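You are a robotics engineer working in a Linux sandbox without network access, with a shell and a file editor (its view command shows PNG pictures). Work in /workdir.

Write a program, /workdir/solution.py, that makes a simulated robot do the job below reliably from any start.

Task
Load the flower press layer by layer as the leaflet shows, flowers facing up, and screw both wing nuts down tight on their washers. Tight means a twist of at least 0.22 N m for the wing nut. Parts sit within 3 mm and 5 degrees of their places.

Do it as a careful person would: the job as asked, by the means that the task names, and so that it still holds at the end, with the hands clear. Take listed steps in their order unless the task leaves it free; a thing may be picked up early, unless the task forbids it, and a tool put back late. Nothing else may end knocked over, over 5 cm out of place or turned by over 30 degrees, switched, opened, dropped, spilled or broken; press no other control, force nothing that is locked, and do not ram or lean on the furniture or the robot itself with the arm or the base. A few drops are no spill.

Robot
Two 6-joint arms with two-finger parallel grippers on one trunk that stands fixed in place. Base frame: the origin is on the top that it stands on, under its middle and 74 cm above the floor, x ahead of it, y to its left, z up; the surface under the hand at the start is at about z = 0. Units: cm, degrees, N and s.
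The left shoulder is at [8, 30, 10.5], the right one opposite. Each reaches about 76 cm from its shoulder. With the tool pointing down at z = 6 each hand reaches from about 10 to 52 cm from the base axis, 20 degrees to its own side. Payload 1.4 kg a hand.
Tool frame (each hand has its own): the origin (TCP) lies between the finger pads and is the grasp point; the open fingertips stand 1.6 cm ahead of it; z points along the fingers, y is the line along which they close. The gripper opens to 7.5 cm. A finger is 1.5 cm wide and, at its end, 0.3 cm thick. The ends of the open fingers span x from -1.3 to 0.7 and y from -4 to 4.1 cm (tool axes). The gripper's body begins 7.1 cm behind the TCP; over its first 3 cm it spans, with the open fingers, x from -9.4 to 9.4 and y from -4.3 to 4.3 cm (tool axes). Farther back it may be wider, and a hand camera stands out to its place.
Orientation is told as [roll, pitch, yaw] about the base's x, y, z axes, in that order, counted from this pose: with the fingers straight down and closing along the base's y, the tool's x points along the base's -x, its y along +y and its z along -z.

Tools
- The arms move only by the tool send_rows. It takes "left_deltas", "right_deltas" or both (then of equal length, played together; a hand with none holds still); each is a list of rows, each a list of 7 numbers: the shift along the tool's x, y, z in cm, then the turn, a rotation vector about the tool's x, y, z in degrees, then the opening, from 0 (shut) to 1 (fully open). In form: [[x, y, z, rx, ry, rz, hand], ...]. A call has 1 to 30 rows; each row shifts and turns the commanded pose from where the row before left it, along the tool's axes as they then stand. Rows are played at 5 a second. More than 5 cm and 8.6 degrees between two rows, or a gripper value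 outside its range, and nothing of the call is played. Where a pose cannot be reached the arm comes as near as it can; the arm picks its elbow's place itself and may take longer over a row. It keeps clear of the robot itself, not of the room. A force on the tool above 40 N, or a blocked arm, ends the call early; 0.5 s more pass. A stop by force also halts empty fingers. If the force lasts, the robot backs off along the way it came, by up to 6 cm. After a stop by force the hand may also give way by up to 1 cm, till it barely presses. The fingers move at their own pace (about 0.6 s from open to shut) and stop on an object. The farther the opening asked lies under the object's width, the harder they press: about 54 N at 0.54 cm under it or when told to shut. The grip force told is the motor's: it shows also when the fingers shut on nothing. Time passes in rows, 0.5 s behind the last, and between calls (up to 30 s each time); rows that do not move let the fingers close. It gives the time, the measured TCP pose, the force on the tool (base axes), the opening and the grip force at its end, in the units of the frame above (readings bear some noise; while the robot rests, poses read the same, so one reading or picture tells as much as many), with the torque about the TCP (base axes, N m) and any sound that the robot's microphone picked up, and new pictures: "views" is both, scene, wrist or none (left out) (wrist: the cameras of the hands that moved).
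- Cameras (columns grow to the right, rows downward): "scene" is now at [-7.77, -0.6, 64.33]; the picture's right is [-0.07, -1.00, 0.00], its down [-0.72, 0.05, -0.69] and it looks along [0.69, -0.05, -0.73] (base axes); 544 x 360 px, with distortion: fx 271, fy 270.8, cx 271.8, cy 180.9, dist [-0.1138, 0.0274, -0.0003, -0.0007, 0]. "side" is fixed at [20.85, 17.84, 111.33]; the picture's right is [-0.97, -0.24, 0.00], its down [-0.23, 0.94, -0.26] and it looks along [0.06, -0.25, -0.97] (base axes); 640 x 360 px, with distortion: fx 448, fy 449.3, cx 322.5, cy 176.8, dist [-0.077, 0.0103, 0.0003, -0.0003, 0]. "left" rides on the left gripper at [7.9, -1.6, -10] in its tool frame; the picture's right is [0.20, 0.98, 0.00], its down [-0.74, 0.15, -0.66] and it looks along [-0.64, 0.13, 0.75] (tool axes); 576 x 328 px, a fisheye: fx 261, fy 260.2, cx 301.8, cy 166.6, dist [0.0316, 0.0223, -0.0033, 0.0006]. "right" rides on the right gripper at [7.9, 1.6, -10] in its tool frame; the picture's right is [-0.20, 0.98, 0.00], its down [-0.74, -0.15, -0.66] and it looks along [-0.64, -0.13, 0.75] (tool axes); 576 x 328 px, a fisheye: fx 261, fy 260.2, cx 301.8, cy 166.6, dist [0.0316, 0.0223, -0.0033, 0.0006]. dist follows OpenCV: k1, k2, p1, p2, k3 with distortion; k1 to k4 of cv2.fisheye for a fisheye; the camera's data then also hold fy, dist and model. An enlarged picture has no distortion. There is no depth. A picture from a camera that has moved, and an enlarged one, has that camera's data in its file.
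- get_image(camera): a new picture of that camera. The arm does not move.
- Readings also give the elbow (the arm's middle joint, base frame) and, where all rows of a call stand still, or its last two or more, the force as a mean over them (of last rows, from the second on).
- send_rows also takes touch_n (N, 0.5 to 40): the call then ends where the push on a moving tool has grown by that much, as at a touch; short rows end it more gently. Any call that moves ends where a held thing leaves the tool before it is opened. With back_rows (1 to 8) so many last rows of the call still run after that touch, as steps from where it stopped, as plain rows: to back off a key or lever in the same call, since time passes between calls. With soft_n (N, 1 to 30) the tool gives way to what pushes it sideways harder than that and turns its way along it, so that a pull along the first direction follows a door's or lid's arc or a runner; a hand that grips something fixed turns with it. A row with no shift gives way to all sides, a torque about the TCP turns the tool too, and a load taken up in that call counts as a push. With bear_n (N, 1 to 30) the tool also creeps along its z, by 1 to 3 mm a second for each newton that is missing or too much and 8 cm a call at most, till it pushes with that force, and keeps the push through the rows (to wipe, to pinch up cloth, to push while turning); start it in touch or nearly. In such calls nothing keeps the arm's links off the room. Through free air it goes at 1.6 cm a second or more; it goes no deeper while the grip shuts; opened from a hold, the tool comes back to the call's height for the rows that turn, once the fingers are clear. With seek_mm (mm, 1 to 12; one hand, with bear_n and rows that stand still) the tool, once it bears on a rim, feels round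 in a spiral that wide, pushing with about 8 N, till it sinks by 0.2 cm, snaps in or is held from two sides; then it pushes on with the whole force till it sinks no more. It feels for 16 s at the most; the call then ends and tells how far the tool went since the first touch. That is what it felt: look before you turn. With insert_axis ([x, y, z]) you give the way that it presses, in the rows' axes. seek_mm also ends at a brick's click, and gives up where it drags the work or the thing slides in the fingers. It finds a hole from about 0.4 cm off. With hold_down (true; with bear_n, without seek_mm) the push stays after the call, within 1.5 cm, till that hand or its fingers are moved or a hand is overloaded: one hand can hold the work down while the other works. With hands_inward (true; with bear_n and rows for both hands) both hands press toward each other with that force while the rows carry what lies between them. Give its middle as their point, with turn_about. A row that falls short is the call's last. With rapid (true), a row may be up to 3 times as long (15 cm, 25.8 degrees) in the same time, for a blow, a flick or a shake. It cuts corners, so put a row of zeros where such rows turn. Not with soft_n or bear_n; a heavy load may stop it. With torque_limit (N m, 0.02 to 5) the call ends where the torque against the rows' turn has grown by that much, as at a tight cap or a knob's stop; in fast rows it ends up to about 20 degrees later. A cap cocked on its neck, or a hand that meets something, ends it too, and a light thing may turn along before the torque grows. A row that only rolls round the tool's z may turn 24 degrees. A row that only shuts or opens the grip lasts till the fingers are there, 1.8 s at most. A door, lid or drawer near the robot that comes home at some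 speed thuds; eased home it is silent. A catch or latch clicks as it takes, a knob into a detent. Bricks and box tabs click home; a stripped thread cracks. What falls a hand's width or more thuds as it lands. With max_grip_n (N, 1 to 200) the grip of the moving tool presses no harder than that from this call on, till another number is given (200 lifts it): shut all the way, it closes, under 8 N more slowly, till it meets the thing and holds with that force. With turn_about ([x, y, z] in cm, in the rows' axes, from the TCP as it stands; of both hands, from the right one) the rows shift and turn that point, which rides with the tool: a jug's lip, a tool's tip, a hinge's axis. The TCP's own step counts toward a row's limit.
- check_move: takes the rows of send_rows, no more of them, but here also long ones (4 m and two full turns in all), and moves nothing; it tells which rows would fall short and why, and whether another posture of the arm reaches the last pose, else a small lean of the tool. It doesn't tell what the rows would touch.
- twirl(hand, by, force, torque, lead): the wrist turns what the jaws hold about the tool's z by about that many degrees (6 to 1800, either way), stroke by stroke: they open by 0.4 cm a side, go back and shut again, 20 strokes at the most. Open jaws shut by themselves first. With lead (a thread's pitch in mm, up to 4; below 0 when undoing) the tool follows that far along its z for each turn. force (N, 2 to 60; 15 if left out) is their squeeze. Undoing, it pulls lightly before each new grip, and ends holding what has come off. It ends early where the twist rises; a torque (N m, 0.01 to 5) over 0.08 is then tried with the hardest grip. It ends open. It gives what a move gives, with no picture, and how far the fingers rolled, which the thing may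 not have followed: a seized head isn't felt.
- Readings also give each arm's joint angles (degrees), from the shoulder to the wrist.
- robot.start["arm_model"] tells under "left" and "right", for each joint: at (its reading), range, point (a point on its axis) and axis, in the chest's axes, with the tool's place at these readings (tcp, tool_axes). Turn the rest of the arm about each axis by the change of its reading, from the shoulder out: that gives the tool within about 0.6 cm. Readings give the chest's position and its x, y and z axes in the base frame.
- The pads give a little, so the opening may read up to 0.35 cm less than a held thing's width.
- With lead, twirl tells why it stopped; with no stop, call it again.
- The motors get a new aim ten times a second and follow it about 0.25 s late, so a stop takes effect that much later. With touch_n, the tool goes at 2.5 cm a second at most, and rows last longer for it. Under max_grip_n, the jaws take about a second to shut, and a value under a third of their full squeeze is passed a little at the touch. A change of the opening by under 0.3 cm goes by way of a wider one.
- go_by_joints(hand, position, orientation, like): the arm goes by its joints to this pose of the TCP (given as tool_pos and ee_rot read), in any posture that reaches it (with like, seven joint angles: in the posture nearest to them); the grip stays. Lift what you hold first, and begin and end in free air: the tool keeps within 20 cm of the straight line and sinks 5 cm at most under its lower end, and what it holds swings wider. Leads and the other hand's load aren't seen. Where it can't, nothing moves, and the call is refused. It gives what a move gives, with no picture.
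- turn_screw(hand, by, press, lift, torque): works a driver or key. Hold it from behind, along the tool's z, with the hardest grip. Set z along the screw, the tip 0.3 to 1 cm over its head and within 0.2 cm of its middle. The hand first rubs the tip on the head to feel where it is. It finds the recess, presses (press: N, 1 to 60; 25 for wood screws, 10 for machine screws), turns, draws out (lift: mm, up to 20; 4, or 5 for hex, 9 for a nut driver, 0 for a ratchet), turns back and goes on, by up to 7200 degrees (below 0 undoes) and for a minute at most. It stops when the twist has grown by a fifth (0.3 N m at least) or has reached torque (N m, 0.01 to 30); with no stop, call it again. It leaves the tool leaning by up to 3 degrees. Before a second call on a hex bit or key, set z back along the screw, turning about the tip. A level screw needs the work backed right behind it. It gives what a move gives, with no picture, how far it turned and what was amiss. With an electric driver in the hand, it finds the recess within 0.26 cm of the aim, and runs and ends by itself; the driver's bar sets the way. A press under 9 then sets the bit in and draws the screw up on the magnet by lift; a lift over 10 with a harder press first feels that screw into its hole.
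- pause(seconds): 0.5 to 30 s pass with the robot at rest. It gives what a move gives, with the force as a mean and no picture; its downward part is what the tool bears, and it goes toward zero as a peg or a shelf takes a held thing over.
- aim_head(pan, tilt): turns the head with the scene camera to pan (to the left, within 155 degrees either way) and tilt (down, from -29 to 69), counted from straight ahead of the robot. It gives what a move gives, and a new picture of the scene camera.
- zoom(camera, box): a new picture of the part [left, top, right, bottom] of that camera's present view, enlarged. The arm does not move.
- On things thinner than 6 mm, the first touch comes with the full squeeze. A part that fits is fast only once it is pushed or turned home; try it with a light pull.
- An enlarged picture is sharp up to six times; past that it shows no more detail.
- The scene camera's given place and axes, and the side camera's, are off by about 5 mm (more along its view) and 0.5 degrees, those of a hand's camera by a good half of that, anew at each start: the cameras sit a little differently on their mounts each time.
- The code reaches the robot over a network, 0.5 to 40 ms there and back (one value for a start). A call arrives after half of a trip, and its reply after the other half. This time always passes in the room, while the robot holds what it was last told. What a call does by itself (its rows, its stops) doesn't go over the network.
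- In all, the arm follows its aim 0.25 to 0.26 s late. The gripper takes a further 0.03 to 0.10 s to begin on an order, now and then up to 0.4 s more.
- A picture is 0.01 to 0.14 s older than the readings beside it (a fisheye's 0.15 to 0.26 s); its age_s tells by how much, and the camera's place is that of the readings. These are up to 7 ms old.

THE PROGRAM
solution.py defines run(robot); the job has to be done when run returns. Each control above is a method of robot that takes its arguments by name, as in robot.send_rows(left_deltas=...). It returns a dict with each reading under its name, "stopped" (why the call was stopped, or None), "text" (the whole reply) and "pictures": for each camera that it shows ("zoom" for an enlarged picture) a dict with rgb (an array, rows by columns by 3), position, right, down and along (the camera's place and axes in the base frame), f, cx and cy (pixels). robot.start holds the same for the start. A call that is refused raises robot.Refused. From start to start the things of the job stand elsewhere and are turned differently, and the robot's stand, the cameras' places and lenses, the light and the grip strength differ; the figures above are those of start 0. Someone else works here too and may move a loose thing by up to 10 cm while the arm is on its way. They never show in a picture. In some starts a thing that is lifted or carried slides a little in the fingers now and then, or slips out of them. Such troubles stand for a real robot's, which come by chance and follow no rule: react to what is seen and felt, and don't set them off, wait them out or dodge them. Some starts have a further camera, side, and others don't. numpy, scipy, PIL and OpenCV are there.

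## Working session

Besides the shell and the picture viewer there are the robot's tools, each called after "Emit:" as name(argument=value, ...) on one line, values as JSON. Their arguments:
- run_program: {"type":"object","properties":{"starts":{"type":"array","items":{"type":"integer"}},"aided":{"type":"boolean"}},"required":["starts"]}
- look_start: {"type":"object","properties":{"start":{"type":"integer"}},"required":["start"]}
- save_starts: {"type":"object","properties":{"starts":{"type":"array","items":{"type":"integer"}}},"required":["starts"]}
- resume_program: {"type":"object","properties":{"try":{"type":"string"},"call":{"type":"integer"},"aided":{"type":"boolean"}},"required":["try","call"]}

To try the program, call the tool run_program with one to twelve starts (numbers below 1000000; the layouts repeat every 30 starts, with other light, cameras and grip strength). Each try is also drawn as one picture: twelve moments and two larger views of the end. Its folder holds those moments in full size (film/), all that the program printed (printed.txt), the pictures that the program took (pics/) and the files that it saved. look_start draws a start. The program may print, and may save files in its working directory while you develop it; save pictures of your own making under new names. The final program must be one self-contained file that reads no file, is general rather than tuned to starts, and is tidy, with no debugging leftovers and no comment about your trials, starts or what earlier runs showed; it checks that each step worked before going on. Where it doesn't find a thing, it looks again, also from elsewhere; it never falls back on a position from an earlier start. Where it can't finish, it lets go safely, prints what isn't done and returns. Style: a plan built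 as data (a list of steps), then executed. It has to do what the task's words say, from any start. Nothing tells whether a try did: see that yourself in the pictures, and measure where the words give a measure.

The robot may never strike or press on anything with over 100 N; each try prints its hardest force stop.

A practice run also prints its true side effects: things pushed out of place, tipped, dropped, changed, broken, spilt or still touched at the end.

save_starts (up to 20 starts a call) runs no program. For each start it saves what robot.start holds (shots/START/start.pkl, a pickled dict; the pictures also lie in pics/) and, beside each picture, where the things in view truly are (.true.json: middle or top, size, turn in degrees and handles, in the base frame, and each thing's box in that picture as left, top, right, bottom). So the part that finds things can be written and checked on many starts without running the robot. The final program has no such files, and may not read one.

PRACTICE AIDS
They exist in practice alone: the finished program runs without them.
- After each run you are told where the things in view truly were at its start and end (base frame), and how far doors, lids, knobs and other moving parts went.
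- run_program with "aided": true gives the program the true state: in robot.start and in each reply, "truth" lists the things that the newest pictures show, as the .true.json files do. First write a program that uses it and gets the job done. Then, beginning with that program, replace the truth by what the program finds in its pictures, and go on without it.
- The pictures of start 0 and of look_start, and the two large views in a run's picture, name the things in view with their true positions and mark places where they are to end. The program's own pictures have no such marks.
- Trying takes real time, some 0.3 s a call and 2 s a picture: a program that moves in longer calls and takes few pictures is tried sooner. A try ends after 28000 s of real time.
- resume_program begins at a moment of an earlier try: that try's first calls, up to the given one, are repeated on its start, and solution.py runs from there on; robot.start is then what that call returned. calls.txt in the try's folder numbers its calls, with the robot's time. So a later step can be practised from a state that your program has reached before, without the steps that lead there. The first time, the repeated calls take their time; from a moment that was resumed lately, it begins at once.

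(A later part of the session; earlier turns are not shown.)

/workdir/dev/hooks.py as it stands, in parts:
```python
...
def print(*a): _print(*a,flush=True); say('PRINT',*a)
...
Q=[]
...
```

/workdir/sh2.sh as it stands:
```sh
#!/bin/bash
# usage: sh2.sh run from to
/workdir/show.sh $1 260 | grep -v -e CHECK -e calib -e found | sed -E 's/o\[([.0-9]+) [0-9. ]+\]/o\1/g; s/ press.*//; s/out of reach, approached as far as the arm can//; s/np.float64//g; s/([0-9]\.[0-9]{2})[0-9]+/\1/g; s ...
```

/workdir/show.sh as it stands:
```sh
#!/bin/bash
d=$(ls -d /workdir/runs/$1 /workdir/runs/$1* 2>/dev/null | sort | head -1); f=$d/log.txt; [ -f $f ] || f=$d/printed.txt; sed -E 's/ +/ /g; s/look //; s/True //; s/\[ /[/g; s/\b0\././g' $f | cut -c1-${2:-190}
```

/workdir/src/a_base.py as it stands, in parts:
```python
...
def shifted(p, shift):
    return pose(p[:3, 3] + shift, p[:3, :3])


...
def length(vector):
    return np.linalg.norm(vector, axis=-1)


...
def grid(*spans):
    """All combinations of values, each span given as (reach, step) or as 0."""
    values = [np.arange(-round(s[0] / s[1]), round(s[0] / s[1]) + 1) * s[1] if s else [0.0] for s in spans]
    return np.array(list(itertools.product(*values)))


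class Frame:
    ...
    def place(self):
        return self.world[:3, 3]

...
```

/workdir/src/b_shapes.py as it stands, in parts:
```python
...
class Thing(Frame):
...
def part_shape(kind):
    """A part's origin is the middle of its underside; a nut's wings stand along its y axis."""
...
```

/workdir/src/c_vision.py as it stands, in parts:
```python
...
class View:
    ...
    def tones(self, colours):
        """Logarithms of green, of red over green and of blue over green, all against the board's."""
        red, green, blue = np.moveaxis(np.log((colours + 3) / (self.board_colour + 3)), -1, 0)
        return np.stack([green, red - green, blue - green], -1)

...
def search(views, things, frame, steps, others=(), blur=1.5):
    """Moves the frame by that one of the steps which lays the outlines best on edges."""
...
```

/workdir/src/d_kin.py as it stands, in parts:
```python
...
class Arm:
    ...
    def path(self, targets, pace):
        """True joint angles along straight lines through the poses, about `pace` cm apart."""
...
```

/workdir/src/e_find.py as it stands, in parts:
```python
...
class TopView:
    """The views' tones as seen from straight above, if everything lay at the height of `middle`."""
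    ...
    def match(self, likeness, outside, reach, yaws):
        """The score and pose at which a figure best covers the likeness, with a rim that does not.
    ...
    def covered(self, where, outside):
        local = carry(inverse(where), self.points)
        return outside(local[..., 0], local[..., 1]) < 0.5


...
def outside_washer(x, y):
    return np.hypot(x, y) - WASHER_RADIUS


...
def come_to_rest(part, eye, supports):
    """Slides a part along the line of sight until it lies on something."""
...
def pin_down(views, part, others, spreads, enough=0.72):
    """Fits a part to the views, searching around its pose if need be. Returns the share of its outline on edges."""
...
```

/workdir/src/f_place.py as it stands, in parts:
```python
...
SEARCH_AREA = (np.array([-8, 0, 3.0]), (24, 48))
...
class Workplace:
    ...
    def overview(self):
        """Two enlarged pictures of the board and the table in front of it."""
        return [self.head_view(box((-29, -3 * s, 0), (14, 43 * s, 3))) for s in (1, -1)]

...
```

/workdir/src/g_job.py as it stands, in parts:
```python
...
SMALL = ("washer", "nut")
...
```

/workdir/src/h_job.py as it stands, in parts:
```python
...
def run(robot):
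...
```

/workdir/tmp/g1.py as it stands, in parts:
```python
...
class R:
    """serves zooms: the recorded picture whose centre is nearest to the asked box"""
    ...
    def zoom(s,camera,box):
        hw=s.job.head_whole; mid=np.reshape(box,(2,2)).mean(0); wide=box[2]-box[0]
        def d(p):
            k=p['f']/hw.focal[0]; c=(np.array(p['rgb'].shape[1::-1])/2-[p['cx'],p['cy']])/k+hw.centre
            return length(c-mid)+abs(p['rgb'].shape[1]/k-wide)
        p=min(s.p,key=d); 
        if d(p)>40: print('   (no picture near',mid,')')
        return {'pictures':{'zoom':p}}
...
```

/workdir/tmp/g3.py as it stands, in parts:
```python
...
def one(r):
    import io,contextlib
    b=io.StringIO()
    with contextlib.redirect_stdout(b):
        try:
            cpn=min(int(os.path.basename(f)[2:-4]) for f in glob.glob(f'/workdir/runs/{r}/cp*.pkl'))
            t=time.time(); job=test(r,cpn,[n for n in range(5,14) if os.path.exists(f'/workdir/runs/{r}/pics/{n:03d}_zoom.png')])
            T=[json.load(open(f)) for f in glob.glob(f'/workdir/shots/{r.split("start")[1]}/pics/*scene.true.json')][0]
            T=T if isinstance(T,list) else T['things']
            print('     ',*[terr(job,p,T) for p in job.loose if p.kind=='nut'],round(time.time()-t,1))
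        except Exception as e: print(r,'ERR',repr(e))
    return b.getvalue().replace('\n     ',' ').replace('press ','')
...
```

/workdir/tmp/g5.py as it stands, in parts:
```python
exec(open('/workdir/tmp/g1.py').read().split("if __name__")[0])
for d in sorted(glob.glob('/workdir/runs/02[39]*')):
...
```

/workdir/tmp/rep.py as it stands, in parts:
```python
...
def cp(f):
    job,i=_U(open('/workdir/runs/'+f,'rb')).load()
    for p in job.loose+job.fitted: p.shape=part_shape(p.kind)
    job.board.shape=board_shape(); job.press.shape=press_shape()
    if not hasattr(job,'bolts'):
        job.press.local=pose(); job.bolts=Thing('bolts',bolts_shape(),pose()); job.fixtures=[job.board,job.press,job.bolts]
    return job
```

```bash
cd /workdir; cp -r src src_bak5; ls runs/033_start41 | head -100 | tr '\n' ' '; echo; grep -n "PRINT\|STEP" runs/033_start41/log.txt | cut -c1-120; cat tmp/g1.py; cat tmp/lib.py
```

```text
calls.txt cp10.pkl cp123.pkl cp151.pkl cp177.pkl cp203.pkl cp39.pkl cp69.pkl cp94.pkl film film.png log.txt look0016.pkl look0019.pkl look0025.pkl look0031.pkl look0034.pkl look0039.pkl look0046.pkl look0049.pkl look0055.pkl look0058.pkl look0061.pkl look0064.pkl look0069.pkl look0074.pkl look0077.pkl look0083.pkl look0086.pkl look0089.pkl look0094.pkl look0099.pkl look0104.pkl look0110.pkl look0115.pkl look0118.pkl look0123.pkl look0128.pkl look0131.pkl look0137.pkl look0143.pkl look0146.pkl look0151.pkl look0155.pkl look0158.pkl look0164.pkl look0169.pkl look0172.pkl look0177.pkl look0182.pkl look0185.pkl look0191.pkl look0195.pkl look0198.pkl look0203.pkl look0209.pkl look0215.pkl look0223.pkl look0228.pkl look0232.pkl look0238.pkl look0250.pkl look0254.pkl look0261.pkl look0265.pkl look0269.pkl look0273.pkl look0278.pkl look0284.pkl look0288.pkl look0292.pkl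 look0296.pkl look0301.pkl look0305.pkl look0309.pkl look0314.pkl look0318.pkl look0322.pkl look0327.pkl look0333.pkl look0337.pkl look0353.pkl look0360.pkl look0368.pkl look0375.pkl look0379.pkl look0384.pkl look0388.pkl look0393.pkl look0397.pkl look0402.pkl look0408.pkl look0412.pkl look0416.pkl look0421.pkl look0425.pkl look0429.pkl look0434.pkl look0438.pkl look0444.pkl 
3:[10] STEP lay card clock 5.6 9.5
18:[39] STEP lay yellow sheet clock 76.2 9.5
34:[69] STEP lay blotter clock 83.3 136.9
48:[94] STEP lay card clock 184.4 142.9
62:[123] STEP lay blue sheet clock 190.3 239.6
76:[151] STEP lay blotter clock 292.4 245.3
90:[177] STEP lay plate clock 336.8 245.3
104:[203] STEP lay washer clock 343.7 385.3
118:[238] PRINT lay washer: the washer does not lie in its place
148:[338] PRINT lay washer: the washer does not go over the bolt
181:[444] PRINT lay washer: the washer does not lie in its place
184:[453] PRINT lay washer: the washer cannot be taken where it lies
187:[462] PRINT lay washer: the washer cannot be taken where it lies
190:[471] PRINT lay washer: the washer cannot be taken where it lies
193:[480] PRINT lay washer: the washer cannot be taken where it lies
194:[480] PRINT Stopped: gave up after 7 tries. Not done: 6
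exec(open('/workdir/tmp/rep.py').read())
import os
def pic(run,n,cam='zoom'):
    c=json.load(open(f'/workdir/runs/{run}/pics/{n:03d}_{cam}.json')); c['rgb']=cv2.imread(f'/workdir/runs/{run}/pics/{n:03d}_{cam}.png')[...,::-1].copy(); return c
class R:
    """serves zooms: the recorded picture whose centre is nearest to the asked box"""
    def __init__(s,job,run,ns): s.job,s.p=job,[pic(run,n) for n in ns]
    def zoom(s,camera,box):
        hw=s.job.head_whole; mid=np.reshape(box,(2,2)).mean(0); wide=box[2]-box[0]
        def d(p):
            k=p['f']/hw.focal[0]; c=(np.array(p['rgb'].shape[1::-1])/2-[p['cx'],p['cy']])/k+hw.centre
            return length(c-mid)+abs(p['rgb'].shape[1]/k-wide)
        p=min(s.p,key=d); 
        if d(p)>40: print('   (no picture near',mid,')')
        return {'pictures':{'zoom':p}}
def test(run,cpn,ns,fitted_nut=None):
    job=cp(f'{run}/cp{cpn}.pkl'); job.robot=R(job,run,ns); job.loose=[p for p in job.loose if p.kind!='nut' and cpn<20]
    for a in job.arms: a.hulls=lambda:[]
    views=job.overview(); q=fit(views,[job.press],{job.head:[0]*6},job.things,(2,))[job.press]
    job.find_parts(views,job.wanted); print(run,cpn,'press',np.round(q,2),qs(),[f'{p.place}{slope(p.world):.0f}' for p in job.loose if p.kind=='nut'])
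    return job
if __name__=='__main__':
    test('029_start7',308,[361,362,363,364,365])
    test('029_start7',308,[n for n in range(320,328) if os.path.exists(f'/workdir/runs/029_start7/pics/{n}_zoom.png')])
    for r in ['029_start14','023_start15','029_start25','029_start21','029_start3','029_start24','023_start2','022_start19','029_start0']:
        test(r,10,[n for n in range(5,13) if os.path.exists(f'/workdir/runs/{r}/pics/{n:03d}_zoom.png')]); print('    was',[l[l.index(' m'):][:40] for l in open(f'/workdir/runs/{r}/log.txt') if 'found' in l][0])
    test('029_start14',396,[n for n in range(399,406) if os.path.exists(f'/workdir/runs/029_start14/pics/{n:03d}_zoom.png')])
    test('029_start14',396,[n for n in range(424,434) if os.path.exists(f'/workdir/runs/029_start14/pics/{n:03d}_zoom.png')])
import pickle,json,glob,time,sys
for f in sorted(glob.glob('/workdir/src/*.py')): exec(compile(open(f).read(),f,'exec'))
np.set_printoptions(precision=2,suppress=True,linewidth=200)
def rpy(r,p,y): return turn(Z*y)@turn(Y*p)@turn(X*r)@DOWN
def overlay(view,things,others=(),sc=2,gamma=1,mask=True):
    im=cv2.resize((255*(view.image/255)**gamma).astype(np.uint8),None,fx=sc,fy=sc,interpolation=cv2.INTER_CUBIC)
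    if mask:
        cs,_=cv2.findContours(cv2.resize(view.mask,None,fx=sc,fy=sc,interpolation=cv2.INTER_NEAREST),cv2.RETR_LIST,cv2.CHAIN_APPROX_SIMPLE); cv2.drawContours(im,cs,-1,(0,255,255),1)
    for t in traces_of([view],things,others):
        t.snap(2); good=(np.abs(t.misses())<1)&(t.trust>0)
        for u,g in zip((t.at+.5)*sc-.5,good): cv2.circle(im,(int(u[0]*16),int(u[1]*16)),14,(0,200,0) if g else (255,0,0),-1,cv2.LINE_AA,4)
    return im
def sheet(ims,cols,out='/workdir/tmp/a.png'):
    h=max(i.shape[0] for i in ims); w=max(i.shape[1] for i in ims); M=np.zeros(((len(ims)+cols-1)//cols*h,cols*w,3),np.uint8)
    for k,i in enumerate(ims): M[k//cols*h:k//cols*h+i.shape[0],k%cols*w:k%cols*w+i.shape[1]]=i
    cv2.imwrite(out,M[...,::-1])
```

```bash
cd /workdir; ./sh2.sh 033_start41 200 260 | cut -c1-220; grep found runs/033_start41/log.txt | cut -c1-300; ls runs/033_start41/*find*; ls runs/033_start41/pics | grep png | tr '\n' ' ' | cut -c1-3500
```

```text
[200] grip (6.7,) 6.64 .0
[203] r plate o.84 p0.94 o.85 tool [.11 -.02 .05 .01 .13 .05] part [.03 .06 6.1] tilt .3 bolt [.07 -2.39] err [-.07 -.04 .]
[203] STEP lay washer clock 343.7 385.3
[205] grasp l [-10.99 3. 3.9] lean 0 j[49. 21. 100. 60. 90. 94.] w 2.19 gap 3.99 askew .0 t 711
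[209] l washer o.78 p0.88 tool [.06 -.21 -.24 .4 .51 .01] part [-11.08 2.97 2.81] tilt .08 bolt err [-.08 -.03 .06]
[215] l washer o.82 p0.91 tool [. .03 -.09 .15 -.24 -.] part [-11.11 2.95 2.79] tilt .1 bolt err [-.11 -.05 .04]
[216] mv l [-11.14 2.98 4.19] 45 F [-.1 -.2 2.] T .0 gap 4.02
[217] mv l [-11.2 2.95 4.11] 45 F [-2. 1.9 -.4] T -.01 gap 4.02
[218] grip (0, 30) 2.11 26.6
[223] l washer o.91 p0.74 o.79 tool [-.05 .01 .07 -.02 -.06 -.] part [-.17 7.49 9.73] tilt 1.49 bolt [.24 1.23] err [.02 -.01 .08]
[228] l washer o.96 p0.76 o.8 tool [.01 . -. .06 .08 -.06] part [-.02 7.34 8.9] tilt .21 bolt [.05 .4] err [-.02 .04 .05]
[229] mv l [.08 7.2 9.36] 45 F [3.1 -1.8 .5] T .0 gap 2.11
[232] l washer o.94 p0.65 o.8 tool [.02 .07 -. -.1 -.1 .1] part [.07 7.33 7.9] tilt .52 bolt [.06 -.6] err [-.03 .03 .05]
[233] mv l [.02 7.27 9.04] 45 F [-2.2 .9 1.1] T .03 gap 2.11
[234] grip (3.69,) 3.7 .0
[238] l washer o.88 p0.73 o.77 tool [-.08 .06 -.05 -.12 -.25 -.09] part [-.1 7.38 7.59] tilt .57 bolt [.09 -.91] err [-.2 .08 .24]
[238] PRINT lay washer: the washer does not lie in its place
[246] grasp l [-10.99 -3.02 3.9] lean 0 j[55. 31. 85. 64. 90. 100.] w 2.19 gap 3.99 askew .0 t 818
[250] l washer o.73 o.73 p0.88 tool [.1 -.02 -.19 .14 .1 .1] part [-11.07 -3.01 2.78] tilt .04 bolt err [-.07 -.01 .03]
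[254] l washer o.59 o.59 p0.91 tool [.05 .04 -.02 -.07 .1 .03] part [-11.08 -3.01 2.8] tilt .07 bolt err [-.08 -.01 .05]
[255] mv l [-10.96 -3.15 4.14] 45 F [-.6 -.7 1.1] T -.01 gap 4.0
[256] grip (0, 30) 2.11 27.1
[10] found p0.72 p0.67 p0.8 p0.67 p0.87 p0.94 p0.76 p1.0 p1.0 m0.85 m0.88 blot[ 9.63 25.54  2.6 ]0 blot[ 1.39 25.52  2.6 ]0 blue[-15.01  25.51   2.6 ]0 card[-6.78 25.53  2.6 ]0 card[-15.01 -25.51   2.65]1 plat[ -6.82 -25.51   2.6 ]0 yell[  1.29 -25.43   2.73]2 wash[-10.99  -3.01   2.7 ]0 wash[-10.99
[245] found p1.0 p0.03 p0.01 p0.0 p0.01 m0.87 m0.89 wash[-10.99  -3.02   2.7 ]0 nut[-22.6   11.72   1.06]109 nut[-16.86  -9.24   1.81]1
[348] found p1.0 p0.02 p0.0 p0.0 p0.0 m0.86 m0.88 wash[-12.63  -2.47   1.8 ]0 nut[-22.59  11.72   1.05]109 nut[-16.86  -9.23   1.81]1
[451] found p0.1 p0.0 p0.0 p0.01 p0.0 m0.86 m0.88 nut[-22.6   11.72   1.05]109 nut[-16.88  -9.19   1.83]3
[453] found o[  0.71 709.14] o[  0.71 709.14] p0.22 p0.56 p0.47 p0.39 p0.27 nut[-22.6   11.72   1.05]109 nut[-16.88  -9.19   1.83]3 wash[20.75 24.9   0.23]23
[460] found p0.03 p0.0 p0.0 p0.01 p0.01 m0.85 m0.89 nut[-22.58  11.78   1.02]109 nut[-16.87  -9.2    1.83]2
[462] found o[  0.7  717.27] o[  0.7  717.27] p0.53 p0.6 nut[-22.58  11.78   1.02]109 nut[-16.87  -9.2    1.83]2 wash[20.27 26.01  0.21]20 wash[20.9  25.88  0.02]2
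[469] found p0.07 p0.0 p0.01 p0.01 p0.05 m0.86 m0.88 nut[-22.6   11.72   1.07]109 nut[-16.86  -9.24   1.81]1
[471] found o[  0.65 714.83] o[  0.65 714.83] p0.23 p0.55 p0.47 p0.44 p0.39 nut[-22.6   11.72   1.07]109 nut[-16.86  -9.24   1.81]1 wash[20.69 25.8   0.1 ]9
[478] found p0.0 p0.0 p0.0 p0.0 p0.04 m0.86 m0.88 nut[-22.6   11.72   1.05]109 nut[-16.87  -9.2    1.83]3
[480] found o[  0.68 712.47] o[  0.68 712.47] p0.16 p0.52 p0.42 p0.23 p0.36 nut[-22.6   11.72   1.05]109 nut[-16.87  -9.2    1.83]3 wash[18.74 24.55  0.  ]0
runs/033_start41/o0010_find.jpg
runs/033_start41/o0245_find.jpg
runs/033_start41/o0348_find.jpg
runs/033_start41/o0451_find.jpg
runs/033_start41/o0453_find.jpg
runs/033_start41/o0460_find.jpg
runs/033_start41/o0462_find.jpg
runs/033_start41/o0469_find.jpg
runs/033_start41/o0471_find.jpg
runs/033_start41/o0478_find.jpg
runs/033_start41/o0480_find.jpg
000_left.png 000_right.png 000_scene.png 000_side.png 007_scene.png 008_zoom.png 009_zoom.png 010_zoom.png 012_zoom.png 016_left.png 020_left.png 024_left.png 030_left.png 031_zoom.png 038_left.png 039_zoom.png 041_left.png 042_zoom.png 048_left.png 049_zoom.png 055_right.png 059_right.png 063_right.png 069_right.png 070_zoom.png 073_right.png 074_zoom.png 076_right.png 077_zoom.png 080_right.png 081_zoom.png 086_right.png 087_zoom.png 093_left.png 096_left.png 103_left.png 104_zoom.png 106_left.png 107_zoom.png 110_left.png 111_zoom.png 115_left.png 116_zoom.png 122_right.png 128_right.png 134_right.png 135_zoom.png 139_right.png 140_zoom.png 143_right.png 144_zoom.png 148_right.png 149_zoom.png 155_left.png 158_left.png 164_left.png 165_zoom.png 171_left.png 172_zoom.png 174_left.png 175_zoom.png 180_left.png 181_zoom.png 185_left.png 188_left.png 194_left.png 195_zoom.png 200_left.png 201_zoom.png 203_left.png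 204_zoom.png 208_left.png 209_zoom.png 215_right.png 218_right.png 224_right.png 225_zoom.png 228_right.png 229_zoom.png 231_right.png 232_zoom.png 236_right.png 237_zoom.png 243_left.png 244_zoom.png 249_left.png 250_zoom.png 257_left.png 258_zoom.png 259_zoom.png 262_left.png 263_zoom.png 264_zoom.png 266_left.png 267_zoom.png 268_zoom.png 273_left.png 274_zoom.png 275_zoom.png 279_zoom.png 280_zoom.png 281_zoom.png 282_zoom.png 286_left.png 287_zoom.png 291_left.png 292_zoom.png 297_left.png 298_zoom.png 299_zoom.png 301_left.png 302_zoom.png 303_zoom.png 305_left.png 306_zoom.png 307_zoom.png 309_left.png 311_zoom.png 312_zoom.png 315_left.png 316_zoom.png 317_zoom.png 321_left.png 322_zoom.png 323_zoom.png 325_left.png 326_zoom.png 327_zoom.png 329_left.png 330_zoom.png 331_zoom.png 333_left.png 334_zoom.png 335_zoom.png 339_left.png 340_zoom.png 341_zoom.png 343_left.png 344_zoom.png 345_zoom.png 347_left.png 348_zoom.png 349_zoom.png 352_left.png 353_zoom.png 354_zoom.png 356_left.png 357_zoom.png 358_zoom.png 360_left.png 361_zoom.png 362_zoom.png 366_left.png 367_zoom.png 368_zoom.png 372_left.png 373_zoom.png 374_zoom.png 376_left.png 377_zoom.png 378_zoom.png 387_zoom.png 388_zoom.png 389_zoom.png 390_zoom.png 394_left.png 395_zoom.png 401_left.png 402_zoom.png 409_left.png 410_zoom.png 411_zoom.png 416_left.png 417_zoom.png 418_zoom.png 420_left.png 421_zoom.png 422_zoom.png 425_left.png 426_zoom.png 427_zoom.png 429_left.png 430_zoom.png 431_zoom.png 435_left.png 436_zoom.png 437_zoom.png 439_left.png 440_zoom.png 441_zoom.png 444_left.png 445_zoom.png 446_zoom.png 450_left.png 451_zoom.png 452_zoom.png 454_left.png 455_zoom.png 456_zoom.png 458_left.png 459_zoom.png 460_zoom.png 463_left.png 464_zoom.png 465_zoom.png 468_left.png 469_zoom.png 470_zoom.png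 472_left.png 473_zoom.png 474_zoom.png 477_left.png 478_zoom.png 479_zoom.png 481_left.png 482_zoom.png 483_zoom.png 487_left.png 488_zoom.png 489_zoom.png 493_zoom.png 494_zoom.png 495_zoom.png 496_zoom.png 499_left.png 503_zoom.png 504_zoom.png 505_zoom.png 506_zoom.png 508_left.png 512_zoom.png 513_zoom.png 514_zoom.png 515_zoom.png 518_left.png 522_zoom.png 523_zoom.png 524_zoom.png 525_zoom.png 527_left.png 
```

```bash
cd /workdir; python3 -c "
import cv2,numpy as np
d='runs/033_start41/pics/'
ims=[cv2.imread(d+f'{n}_zoom.png') for n in (279,280,493,494)]
print([i.shape for i in ims])
m=np.vstack([np.hstack(ims[:2]),np.hstack(ims[2:])]); cv2.imwrite('tmp/a.png',cv2.resize(m,None,fx=1400/m.shape[1],fy=1400/m.shape[1],interpolation=cv2.INTER_AREA))"
```

```text
[(358, 544, 3), (358, 544, 3), (358, 544, 3), (358, 544, 3)]
```

View /workdir/tmp/a.png

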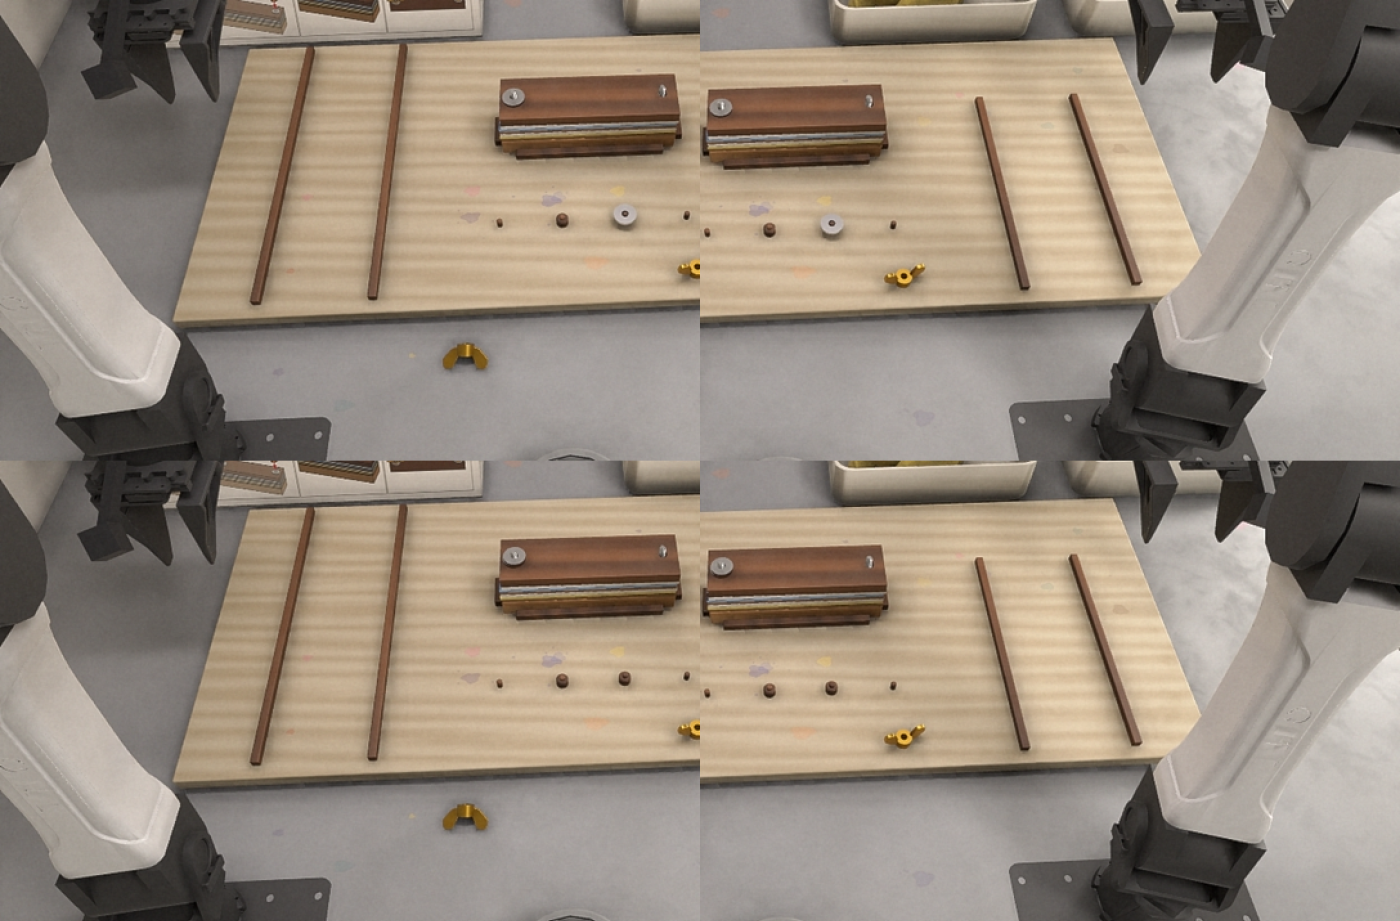

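```bash
cd /workdir/tmp; cat > w1.py <<'E'
exec(open('/workdir/tmp/g1.py').read())
def edges(top,k):
    sl=[ndimage.gaussian_filter(top.tones,(0.7,0.7,0),order=o) for o in ((1,0,0),(0,1,0))]
    return np.clip(length(np.concatenate(sl,-1))*top.scale/k,0,1)*ndimage.binary_erosion(top.seen_by>=0,iterations=3)
def go(run,cpn,ns,show=False):
    job=cp(f'{run}/cp{cpn}.pkl'); job.robot=R(job,run,ns); job.loose=[p for p in job.loose if p.kind not in SMALL and cpn<20]
    views=job.overview()
    top=TopView(views,*SEARCH_AREA,7); L=edges(top,0.4); out=[]
    if show: cv2.imwrite('/workdir/tmp/a.png',cv2.resize((L[::-1,::-1]*255).astype(np.uint8),None,fx=2,fy=2))
    ringf=lambda x,y:np.abs(outside_washer(x,y)-0.05)-0.13
    for _ in range(5):
        s,w=top.match(L,ringf,2,[0]); cov=top.covered(w,outside_washer); L[cov]=0
        part=Thing('washer',part_shape('washer'),shifted(w,-Z*.3)); come_to_rest(part,views[top.seen_by[cov].max()].frame.place,job.things)
        search(views,[part],part,grid((0.5,0.1),(0.5,0.1),0,0,0,0),job.things+[part],1)
        q=pin_down(views,part,job.things+[part],[0.3,0.3,0,0,0,2]); out.append(f'{s:.2f}/{q:.2f}{part.place.round(1)}')
    print(run,cpn,*out); Q.clear()
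if __name__=='__main__':
    go('033_start41',203,[279,280],True); go('033_start41',203,[387,388]); go('033_start41',203,[493,494])
    for r in sorted(glob.glob('/workdir/runs/033_*')):
        r=r.split('/')[-1]; n=min(int(f.split('cp')[-1][:-4]) for f in glob.glob(f'/workdir/runs/{r}/cp*.pkl'))
        go(r,n,[n for n in range(5,13) if os.path.exists(f'/workdir/runs/{r}/pics/{n:03d}_zoom.png')])
E
python3 w1.py | sed -E 's/ +/ /g;s/\[ /[/g'
```

```text
029_start7 308 press [0.51 116.06] m0.83 m0.86 ['[-23.35 -13.27 1.11]116', '[-16.52 3.42 1.8 ]0']
 (no picture near [179. 202.] )
 (no picture near [376. 198.5] )
029_start7 308 press [0.02 159.6 ] []
029_start14 10 press [0.98 241.78] m0.76 m0.73 ['[-19.38 9.36 1.81]1', '[-23.95 -5.94 0.01]0']
 was m0.62 m0.49 blot[9.64 25.53 2.6 ]0 bl
023_start15 10 press [0.95 212.6 ] m0.88 m0.71 ['[-22.45 9.03 0.01]1', '[-24.25 -4.54 0.01]1']
 was m[0.81 0.89] m[0.27 0.92] blot[1.39 25
 (no picture near [196.5 215. ] )
029_start25 10 press [0.97 203.02] m0.83 m0.7 ['[-16.87 -9.12 1.81]1', '[-21.48 6.36 0.01]1']
 was m0.74 m0.55 blot[1.41 25.52 2.6 ]0 bl
029_start21 10 press [0.98 234.67] m0.85 m0.81 ['[-10.97 12.85 1.8 ]0', '[-22.17 -11.73 0. ]0']
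 was m0.83 m0.72 blot[9.63 25.54 2.6 ]0 bl
029_start3 10 press [0.98 235. ] m0.77 m0.74 ['[-22.14 3.88 0.82]92', '[-23.35 -8.35 0. ]0']
 was m0.8 m0.58 blot[9.64 25.52 2.6 ]0 blo
029_start24 10 press [0.97 232.64] m0.89 m0.84 ['[-17.66 12.17 1.8 ]1', '[-21.95 -9.44 0. ]0']
 was m0.72 m0.85 blot[1.4 25.52 2.6 ]0 bl
023_start2 10 press [0.99 217.09] m0.9 m0.68 ['[-8.97 -9.12 1.8 ]0', '[-18.58 6.57 1.8 ]0']
 was m[0.83 0.99] m[0.39 0.79] blot[1.39 25
 (no picture near [198. 224.5] )
022_start19 10 press [0.94 217.03] m0.84 m0.88 ['[-21.01 -3.88 0.75]64', '[-16.29 10.4 1.81]0']
 was m[0.75 0.85] m[0.85 0.85] blot[1.4 25
029_start0 10 press [0.93 218.35] m0.89 m0.88 ['[-12.29 12.4 1.81]1', '[-14.59 -7.32 1.81]1']
 was m0.57 m0.89 blot[1.41 25.53 2.6 ]0 bl
 (no picture near [186.5 198. ] )
 (no picture near [369. 196.5] )
 (no picture near [303.5 168. ] )
029_start14 396 press [0.11 161.57] m0.0 []
 (no picture near [186.5 198. ] )
 (no picture near [369. 196.5] )
029_start14 396 press [0.85 110.24] m0.63 []
033_start41 203 0.53/1.00[-11. -3. 2.7] 0.47/0.27[-29.1 28.7 -0. ] 0.47/0.61[-23.7 12.8 -0. ] 0.46/0.67[0.1 7.3 7.3] 0.45/0.36[0.2 -8.1 7.3]
033_start41 203 0.54/1.00[-12.6 -2.5 1.8] 0.47/0.51[0.2 -8.1 7.3] 0.47/0.28[-29.1 28.7 -0. ] 0.47/0.45[1.4 7.6 7.3] 0.46/0.54[-23.7 12.8 -0. ]
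033_start41 203 0.48/0.24[-29.1 28.8 -0. ] 0.47/1.00[0.4 7.3 7.3] 0.46/0.57[-23.7 12.8 -0. ] 0.45/0.37[0.2 -8.2 7.3] 0.45/0.32[-29.2 -23. 0.1]
033_start0 10 0.47/0.79[-11.8 3.2 2.7] 0.46/0.63[-12.9 12.9 2.9] 0.44/1.00[-11. -3. 2.7] 0.43/0.72[1.6 7.8 3.8] 0.43/0.59[-14.7 -7.7 1.8]
033_start14 10 0.54/1.00[-11. -3. 2.7] 0.50/1.00[-11. 3. 2.7] 0.43/0.53[1.3 -28.1 3. ] 0.43/0.52[-15.3 20.9 3. ] 0.43/0.68[5.9 17.6 3. ]
 (no picture near [197.5 224.5] )
033_start19 10 0.47/0.73[-11.8 3.1 2.7] 0.46/0.81[-11.8 -2.8 2.7] 0.44/0.68[-16.1 10. 1.8] 0.43/0.50[5. 29.9 2.6] 0.43/0.39[6.2 25.5 3. ]
 (no picture near [196.5 215. ] )
033_start25 10 0.57/1.00[-11. -3. 2.7] 0.54/1.00[-11. 3. 2.7] 0.44/0.58[1.2 -28. 3. ] 0.44/0.50[-29.8 12. -0. ] 0.43/0.33[-24. 33.7 0. ]
033_start41 10 0.53/1.00[-11. -3. 2.7] 0.48/0.59[-23.5 12.9 -0. ] 0.44/1.00[-10.7 3. 2.2] 0.44/0.32[-29.1 -23.2 -0. ] 0.43/0.54[-3.1 8.2 3.8]
033_start43 10 0.55/1.00[-11. -3. 2.7] 0.53/0.77[-24.1 -12.3 0. ] 0.51/1.00[-11. 3. 2.7] 0.47/0.60[16.2 38.2 -0. ] 0.46/0.73[-13.6 8.4 1.8]
 (no picture near [189. 206.] )
033_start48 10 0.52/1.00[-11. -3. 2.7] 0.47/0.58[15.7 -39. -0. ] 0.46/1.00[-11. 3. 2.7] 0.44/0.50[15.8 -35.9 -0. ] 0.44/0.35[-29.2 -23.3 -0. ]
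033_start50 10 0.53/1.00[-11. -3. 2.7] 0.46/0.32[-29.1 -22.7 0. ] 0.44/0.52[16.1 -6.4 -0. ] 0.44/1.00[-10.8 3. 2.4] 0.42/0.63[1.3 -28. 3. ]
033_start52 10 0.53/1.00[-11. -3. 2.7] 0.47/1.00[-11. 3. 2.7] 0.47/0.53[16.3 38.5 0. ] 0.46/0.32[-29.1 -22.8 0. ] 0.43/0.53[17.1 34.6 -0. ]
033_start57 10 0.54/1.00[-11. -3. 2.7] 0.45/1.00[-11. 3. 2.7] 0.44/0.41[-3.8 7. 3.8] 0.44/0.45[-3.2 5.8 2.7] 0.45/0.46[-3.2 2.7 2.7]
033_start59 10 0.54/1.00[-11. -3. 2.7] 0.47/0.98[-11. 3. 2.7] 0.46/0.38[-29. 29.4 -0.1] 0.44/0.35[-29. -23.2 -0. ] 0.43/0.45[16. 37.8 -0. ]
033_start7 10 0.56/1.00[-11. -3. 2.7] 0.51/1.00[-11. 3. 2.7] 0.49/0.53[-23.8 -14. -0. ] 0.44/0.50[-13.5 7.9 1.8] 0.42/0.48[6.2 19.7 2.6]
```

View /workdir/tmp/a.png

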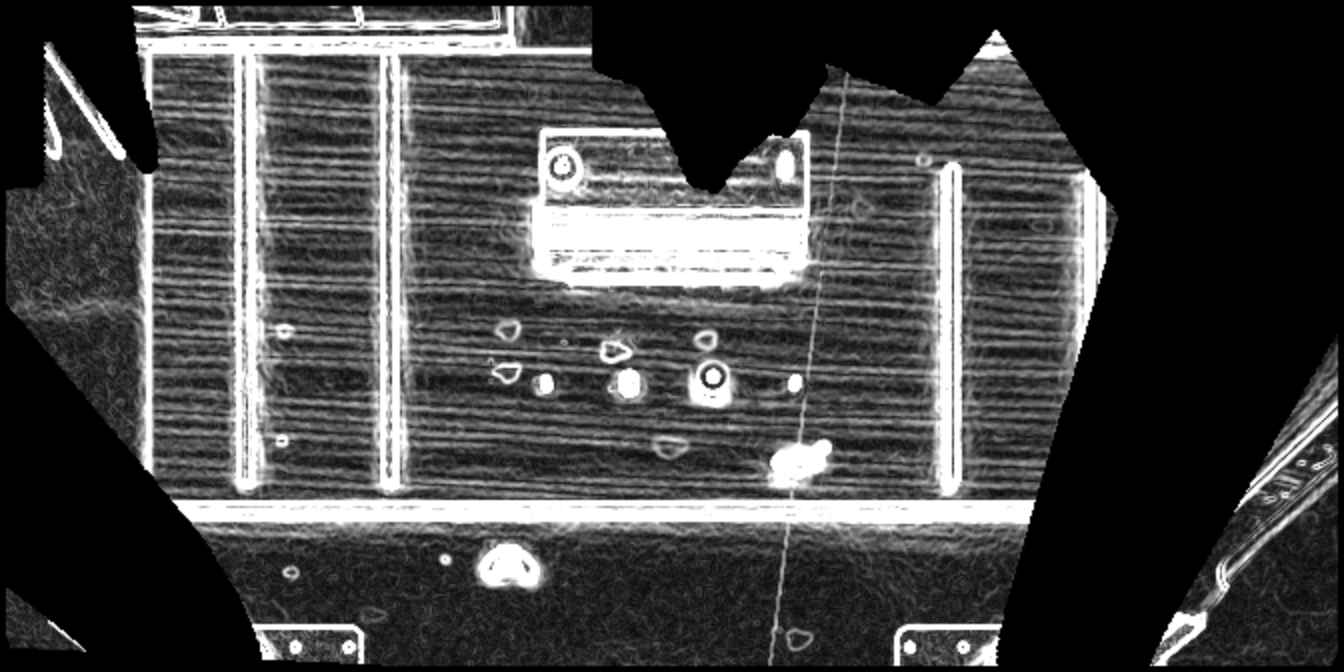

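```bash
cd /workdir/tmp; sed -i "s/^if __name__=='__main__':/if __name__=='__main__' and 0:/" g1.py; cat > w1.py <<'E'
exec(open('/workdir/tmp/g1.py').read())
def steel(top):
    around=ndimage.zoom(ndimage.median_filter(top.tones[::7,::7],(5,5,1)),(7,7,1),order=0)
    unlike=np.clip(length((top.tones-around)/[0.12,0.06,0.07])-0.4,0,1)
    grey=np.exp(-0.5*length((top.tones[...,1:]-[-0.08,0.16])/[0.09,0.12])**2)
    return np.where(top.seen_by<0,0.25,grey*unlike)
def go(run,cpn,ns,show=False):
    job=cp(f'{run}/cp{cpn}.pkl'); job.robot=R(job,run,ns); job.loose=[p for p in job.loose if p.kind not in SMALL and cpn<20]
    for a in job.arms: a.hulls=lambda:[]
    views=job.overview()
    top=TopView(views,*SEARCH_AREA,7); L=steel(top); out=[]
    if show: cv2.imwrite('/workdir/tmp/a.png',cv2.resize((L[::-1,::-1]*255).astype(np.uint8),None,fx=2,fy=2))
    for _ in range(6):
        s,w=top.match(L,outside_washer,2,[0]); cov=top.covered(w,outside_washer); L[cov]=0
        part=Thing('washer',part_shape('washer'),shifted(w,-Z*.3)); come_to_rest(part,views[top.seen_by[cov].max()].frame.place,job.things)
        search(views,[part],part,grid((0.5,0.1),(0.5,0.1),0,0,0,0),job.things+[part],1)
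        q=pin_down(views,part,job.things+[part],[0.3,0.3,0,0,0,2]); out.append(f'{s:.2f}/{q:.2f}{part.place.round(1)}'+(str(np.median(top.tones[cov&(length((top.points-w[:3,3])[...,:2])<1)],0)) if q>.65 else ''))
    print(run[4:],cpn,*out); Q.clear()
if __name__=='__main__':
    go('033_start41',203,[279,280],True); go('033_start41',203,[387,388]); go('033_start41',203,[493,494])
    for r in sorted(glob.glob('/workdir/runs/033_*')):
        r=r.split('/')[-1]; n=min(int(f.split('cp')[-1][:-4]) for f in glob.glob(f'/workdir/runs/{r}/cp*.pkl'))
        go(r,n,[n for n in range(5,13) if os.path.exists(f'/workdir/runs/{r}/pics/{n:03d}_zoom.png')])
E
python3 w1.py | grep -v "no pict" | sed -E 's/ +/ /g;s/\[ /[/g;s/\b0\././g'
```

```text
start41 203 .86/.69[.1 7.3 7.3][-.17 -.07 .14] .79/1.00[-11. -3. 2.7][.08 -.07 .16] .64/.19[-27. -25.2 . ] .62/.23[-3.2 39.7 -. ] .59/.39[-17.6 39.6 -. ] .58/.53[-30.3 30.9 . ]
start41 203 .87/.69[.1 7.3 7.3][-.17 -.07 .14] .81/1.00[-12.6 -2.5 1.8][.12 -.08 .16] .62/.25[-3. 39.7 -. ] .62/.27[-26.8 -25.7 -.9] .61/.40[-17.6 39.5 -. ] .59/.26[-28.8 24.5 . ]
start41 203 .85/1.00[.4 7.3 7.3][-.13 -.07 .14] .67/.17[-27. -25.3 . ] .61/.44[-17.7 39.5 -. ] .59/.22[-3.2 39.6 -. ] .58/.50[-30.3 30.8 -. ] .57/.27[-28.8 24.4 . ]
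start0 10 .78/1.00[-11. -3. 2.7][.02 -.06 .14] .73/1.00[-10.9 3. 2.7][.08 -.06 .14] .67/.44[-29.1 34.1 -. ] .64/.22[-30.1 -15.3 -.6] .64/.56[3.6 18.4 4.4] .63/.45[-26.2 49.2 -. ]
start14 10 .81/1.00[-11. -3. 2.7][.1 -.08 .15] .74/1.00[-11. 3. 2.7][.12 -.08 .15] .63/.32[2.7 17.7 3. ] .62/.37[-29. 24.2 -.2] .60/.61[17.7 -48.8 -. ] .60/.27[-19.7 41.3 -. ]
start19 10 .81/1.00[-11. -3. 2.7][.03 -.07 .15] .75/.96[-10.9 3. 2.7][.07 -.07 .15] .67/.44[-29.1 34.1 -. ] .66/.41[2.7 17.7 3. ] .66/.73[2.6 -49.8 -.3][-.45 -.06 .13] .64/.21[-30.4 -14.8 .6]
start25 10 .79/1.00[-11. -3. 2.7][.15 -.08 .16] .74/1.00[-11. 3. 2.7][.19 -.08 .16] .68/.38[-25.9 48.3 1.1] .67/.50[-28.9 29. -. ] .65/.74[-16.7 43.8 .1][-.72 -.08 .16] .65/.51[-28.9 -13. -. ]
start41 10 .79/1.00[-11. -3. 2.7][.06 -.07 .16] .72/1.00[-11. 3. 2.7][.06 -.07 .16] .70/.42[-29.1 24.1 -. ] .65/.33[2.7 17.7 3. ] .62/.19[-27. -25.2 -. ] .62/.38[-.3 17.7 3. ]
start43 10 .77/1.00[-11. -3. 2.7][.1 -.08 .16] .71/1.00[-11. 3. 2.7][.1 -.09 .16] .62/.27[-29.1 24.7 . ] .57/.56[15.4 -34.9 .8] .57/.66[16.8 -29. -1.1][-.7 -.07 .15] .57/.43[15.2 -4.4 -. ]
start48 10 .74/1.00[-11. -3. 2.7][.08 -.07 .15] .69/1.00[-11. 3. 2.7][.1 -.07 .14] .62/.44[-29.1 24.1 -. ] .59/.22[-27. -25.2 . ] .57/.60[-30.2 30.9 -. ] .56/.42[-21.3 -29.1 .7]
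start50 10 .78/1.00[-11. -3. 2.7][.05 -.08 .15] .72/1.00[-11. 3. 2.7][.05 -.08 .15] .71/.43[-29.1 24.1 -. ] .68/.28[-26.8 -25.6 -.6] .65/.27[-25.3 38.9 -. ] .64/.35[2.7 17.7 3. ]
start52 10 .77/1.00[-11. -3. 2.7][.05 -.07 .15] .71/1.00[-11. 3. 2.7][.05 -.07 .15] .71/.44[-29.1 24.1 -. ] .67/.21[-27. -25.3 -. ] .64/.33[-3.2 39.6 -. ] .63/.53[13.9 -50.9 1. ]
start57 10 .77/1.00[-11. -3. 2.7][.06 -.07 .15] .71/1.00[-11. 3. 2.7][.07 -.07 .15] .68/.20[-27. -25.3 -. ] .68/.43[-29.1 24.1 -. ] .64/.49[-30.1 -25. . ] .62/.33[2.7 17.7 3. ]
start59 10 .80/1.00[-11. -3. 2.7][.09 -.08 .15] .74/.98[-11. 3. 2.7][.1 -.07 .15] .66/.45[-29.1 24.1 -. ] .64/.33[2.7 17.7 3. ] .60/.38[-.4 17.7 3. ] .60/.18[-27. -25.3 . ]
start7 10 .80/1.00[-11. -3. 2.7][.11 -.08 .15] .75/1.00[-11. 3. 2.7][.13 -.08 .15] .67/.45[-29.1 24.1 -. ] .65/.21[-29.2 28.2 .7] .66/.33[-29.1 29.2 -. ] .63/.33[2.7 17.7 3. ]
```

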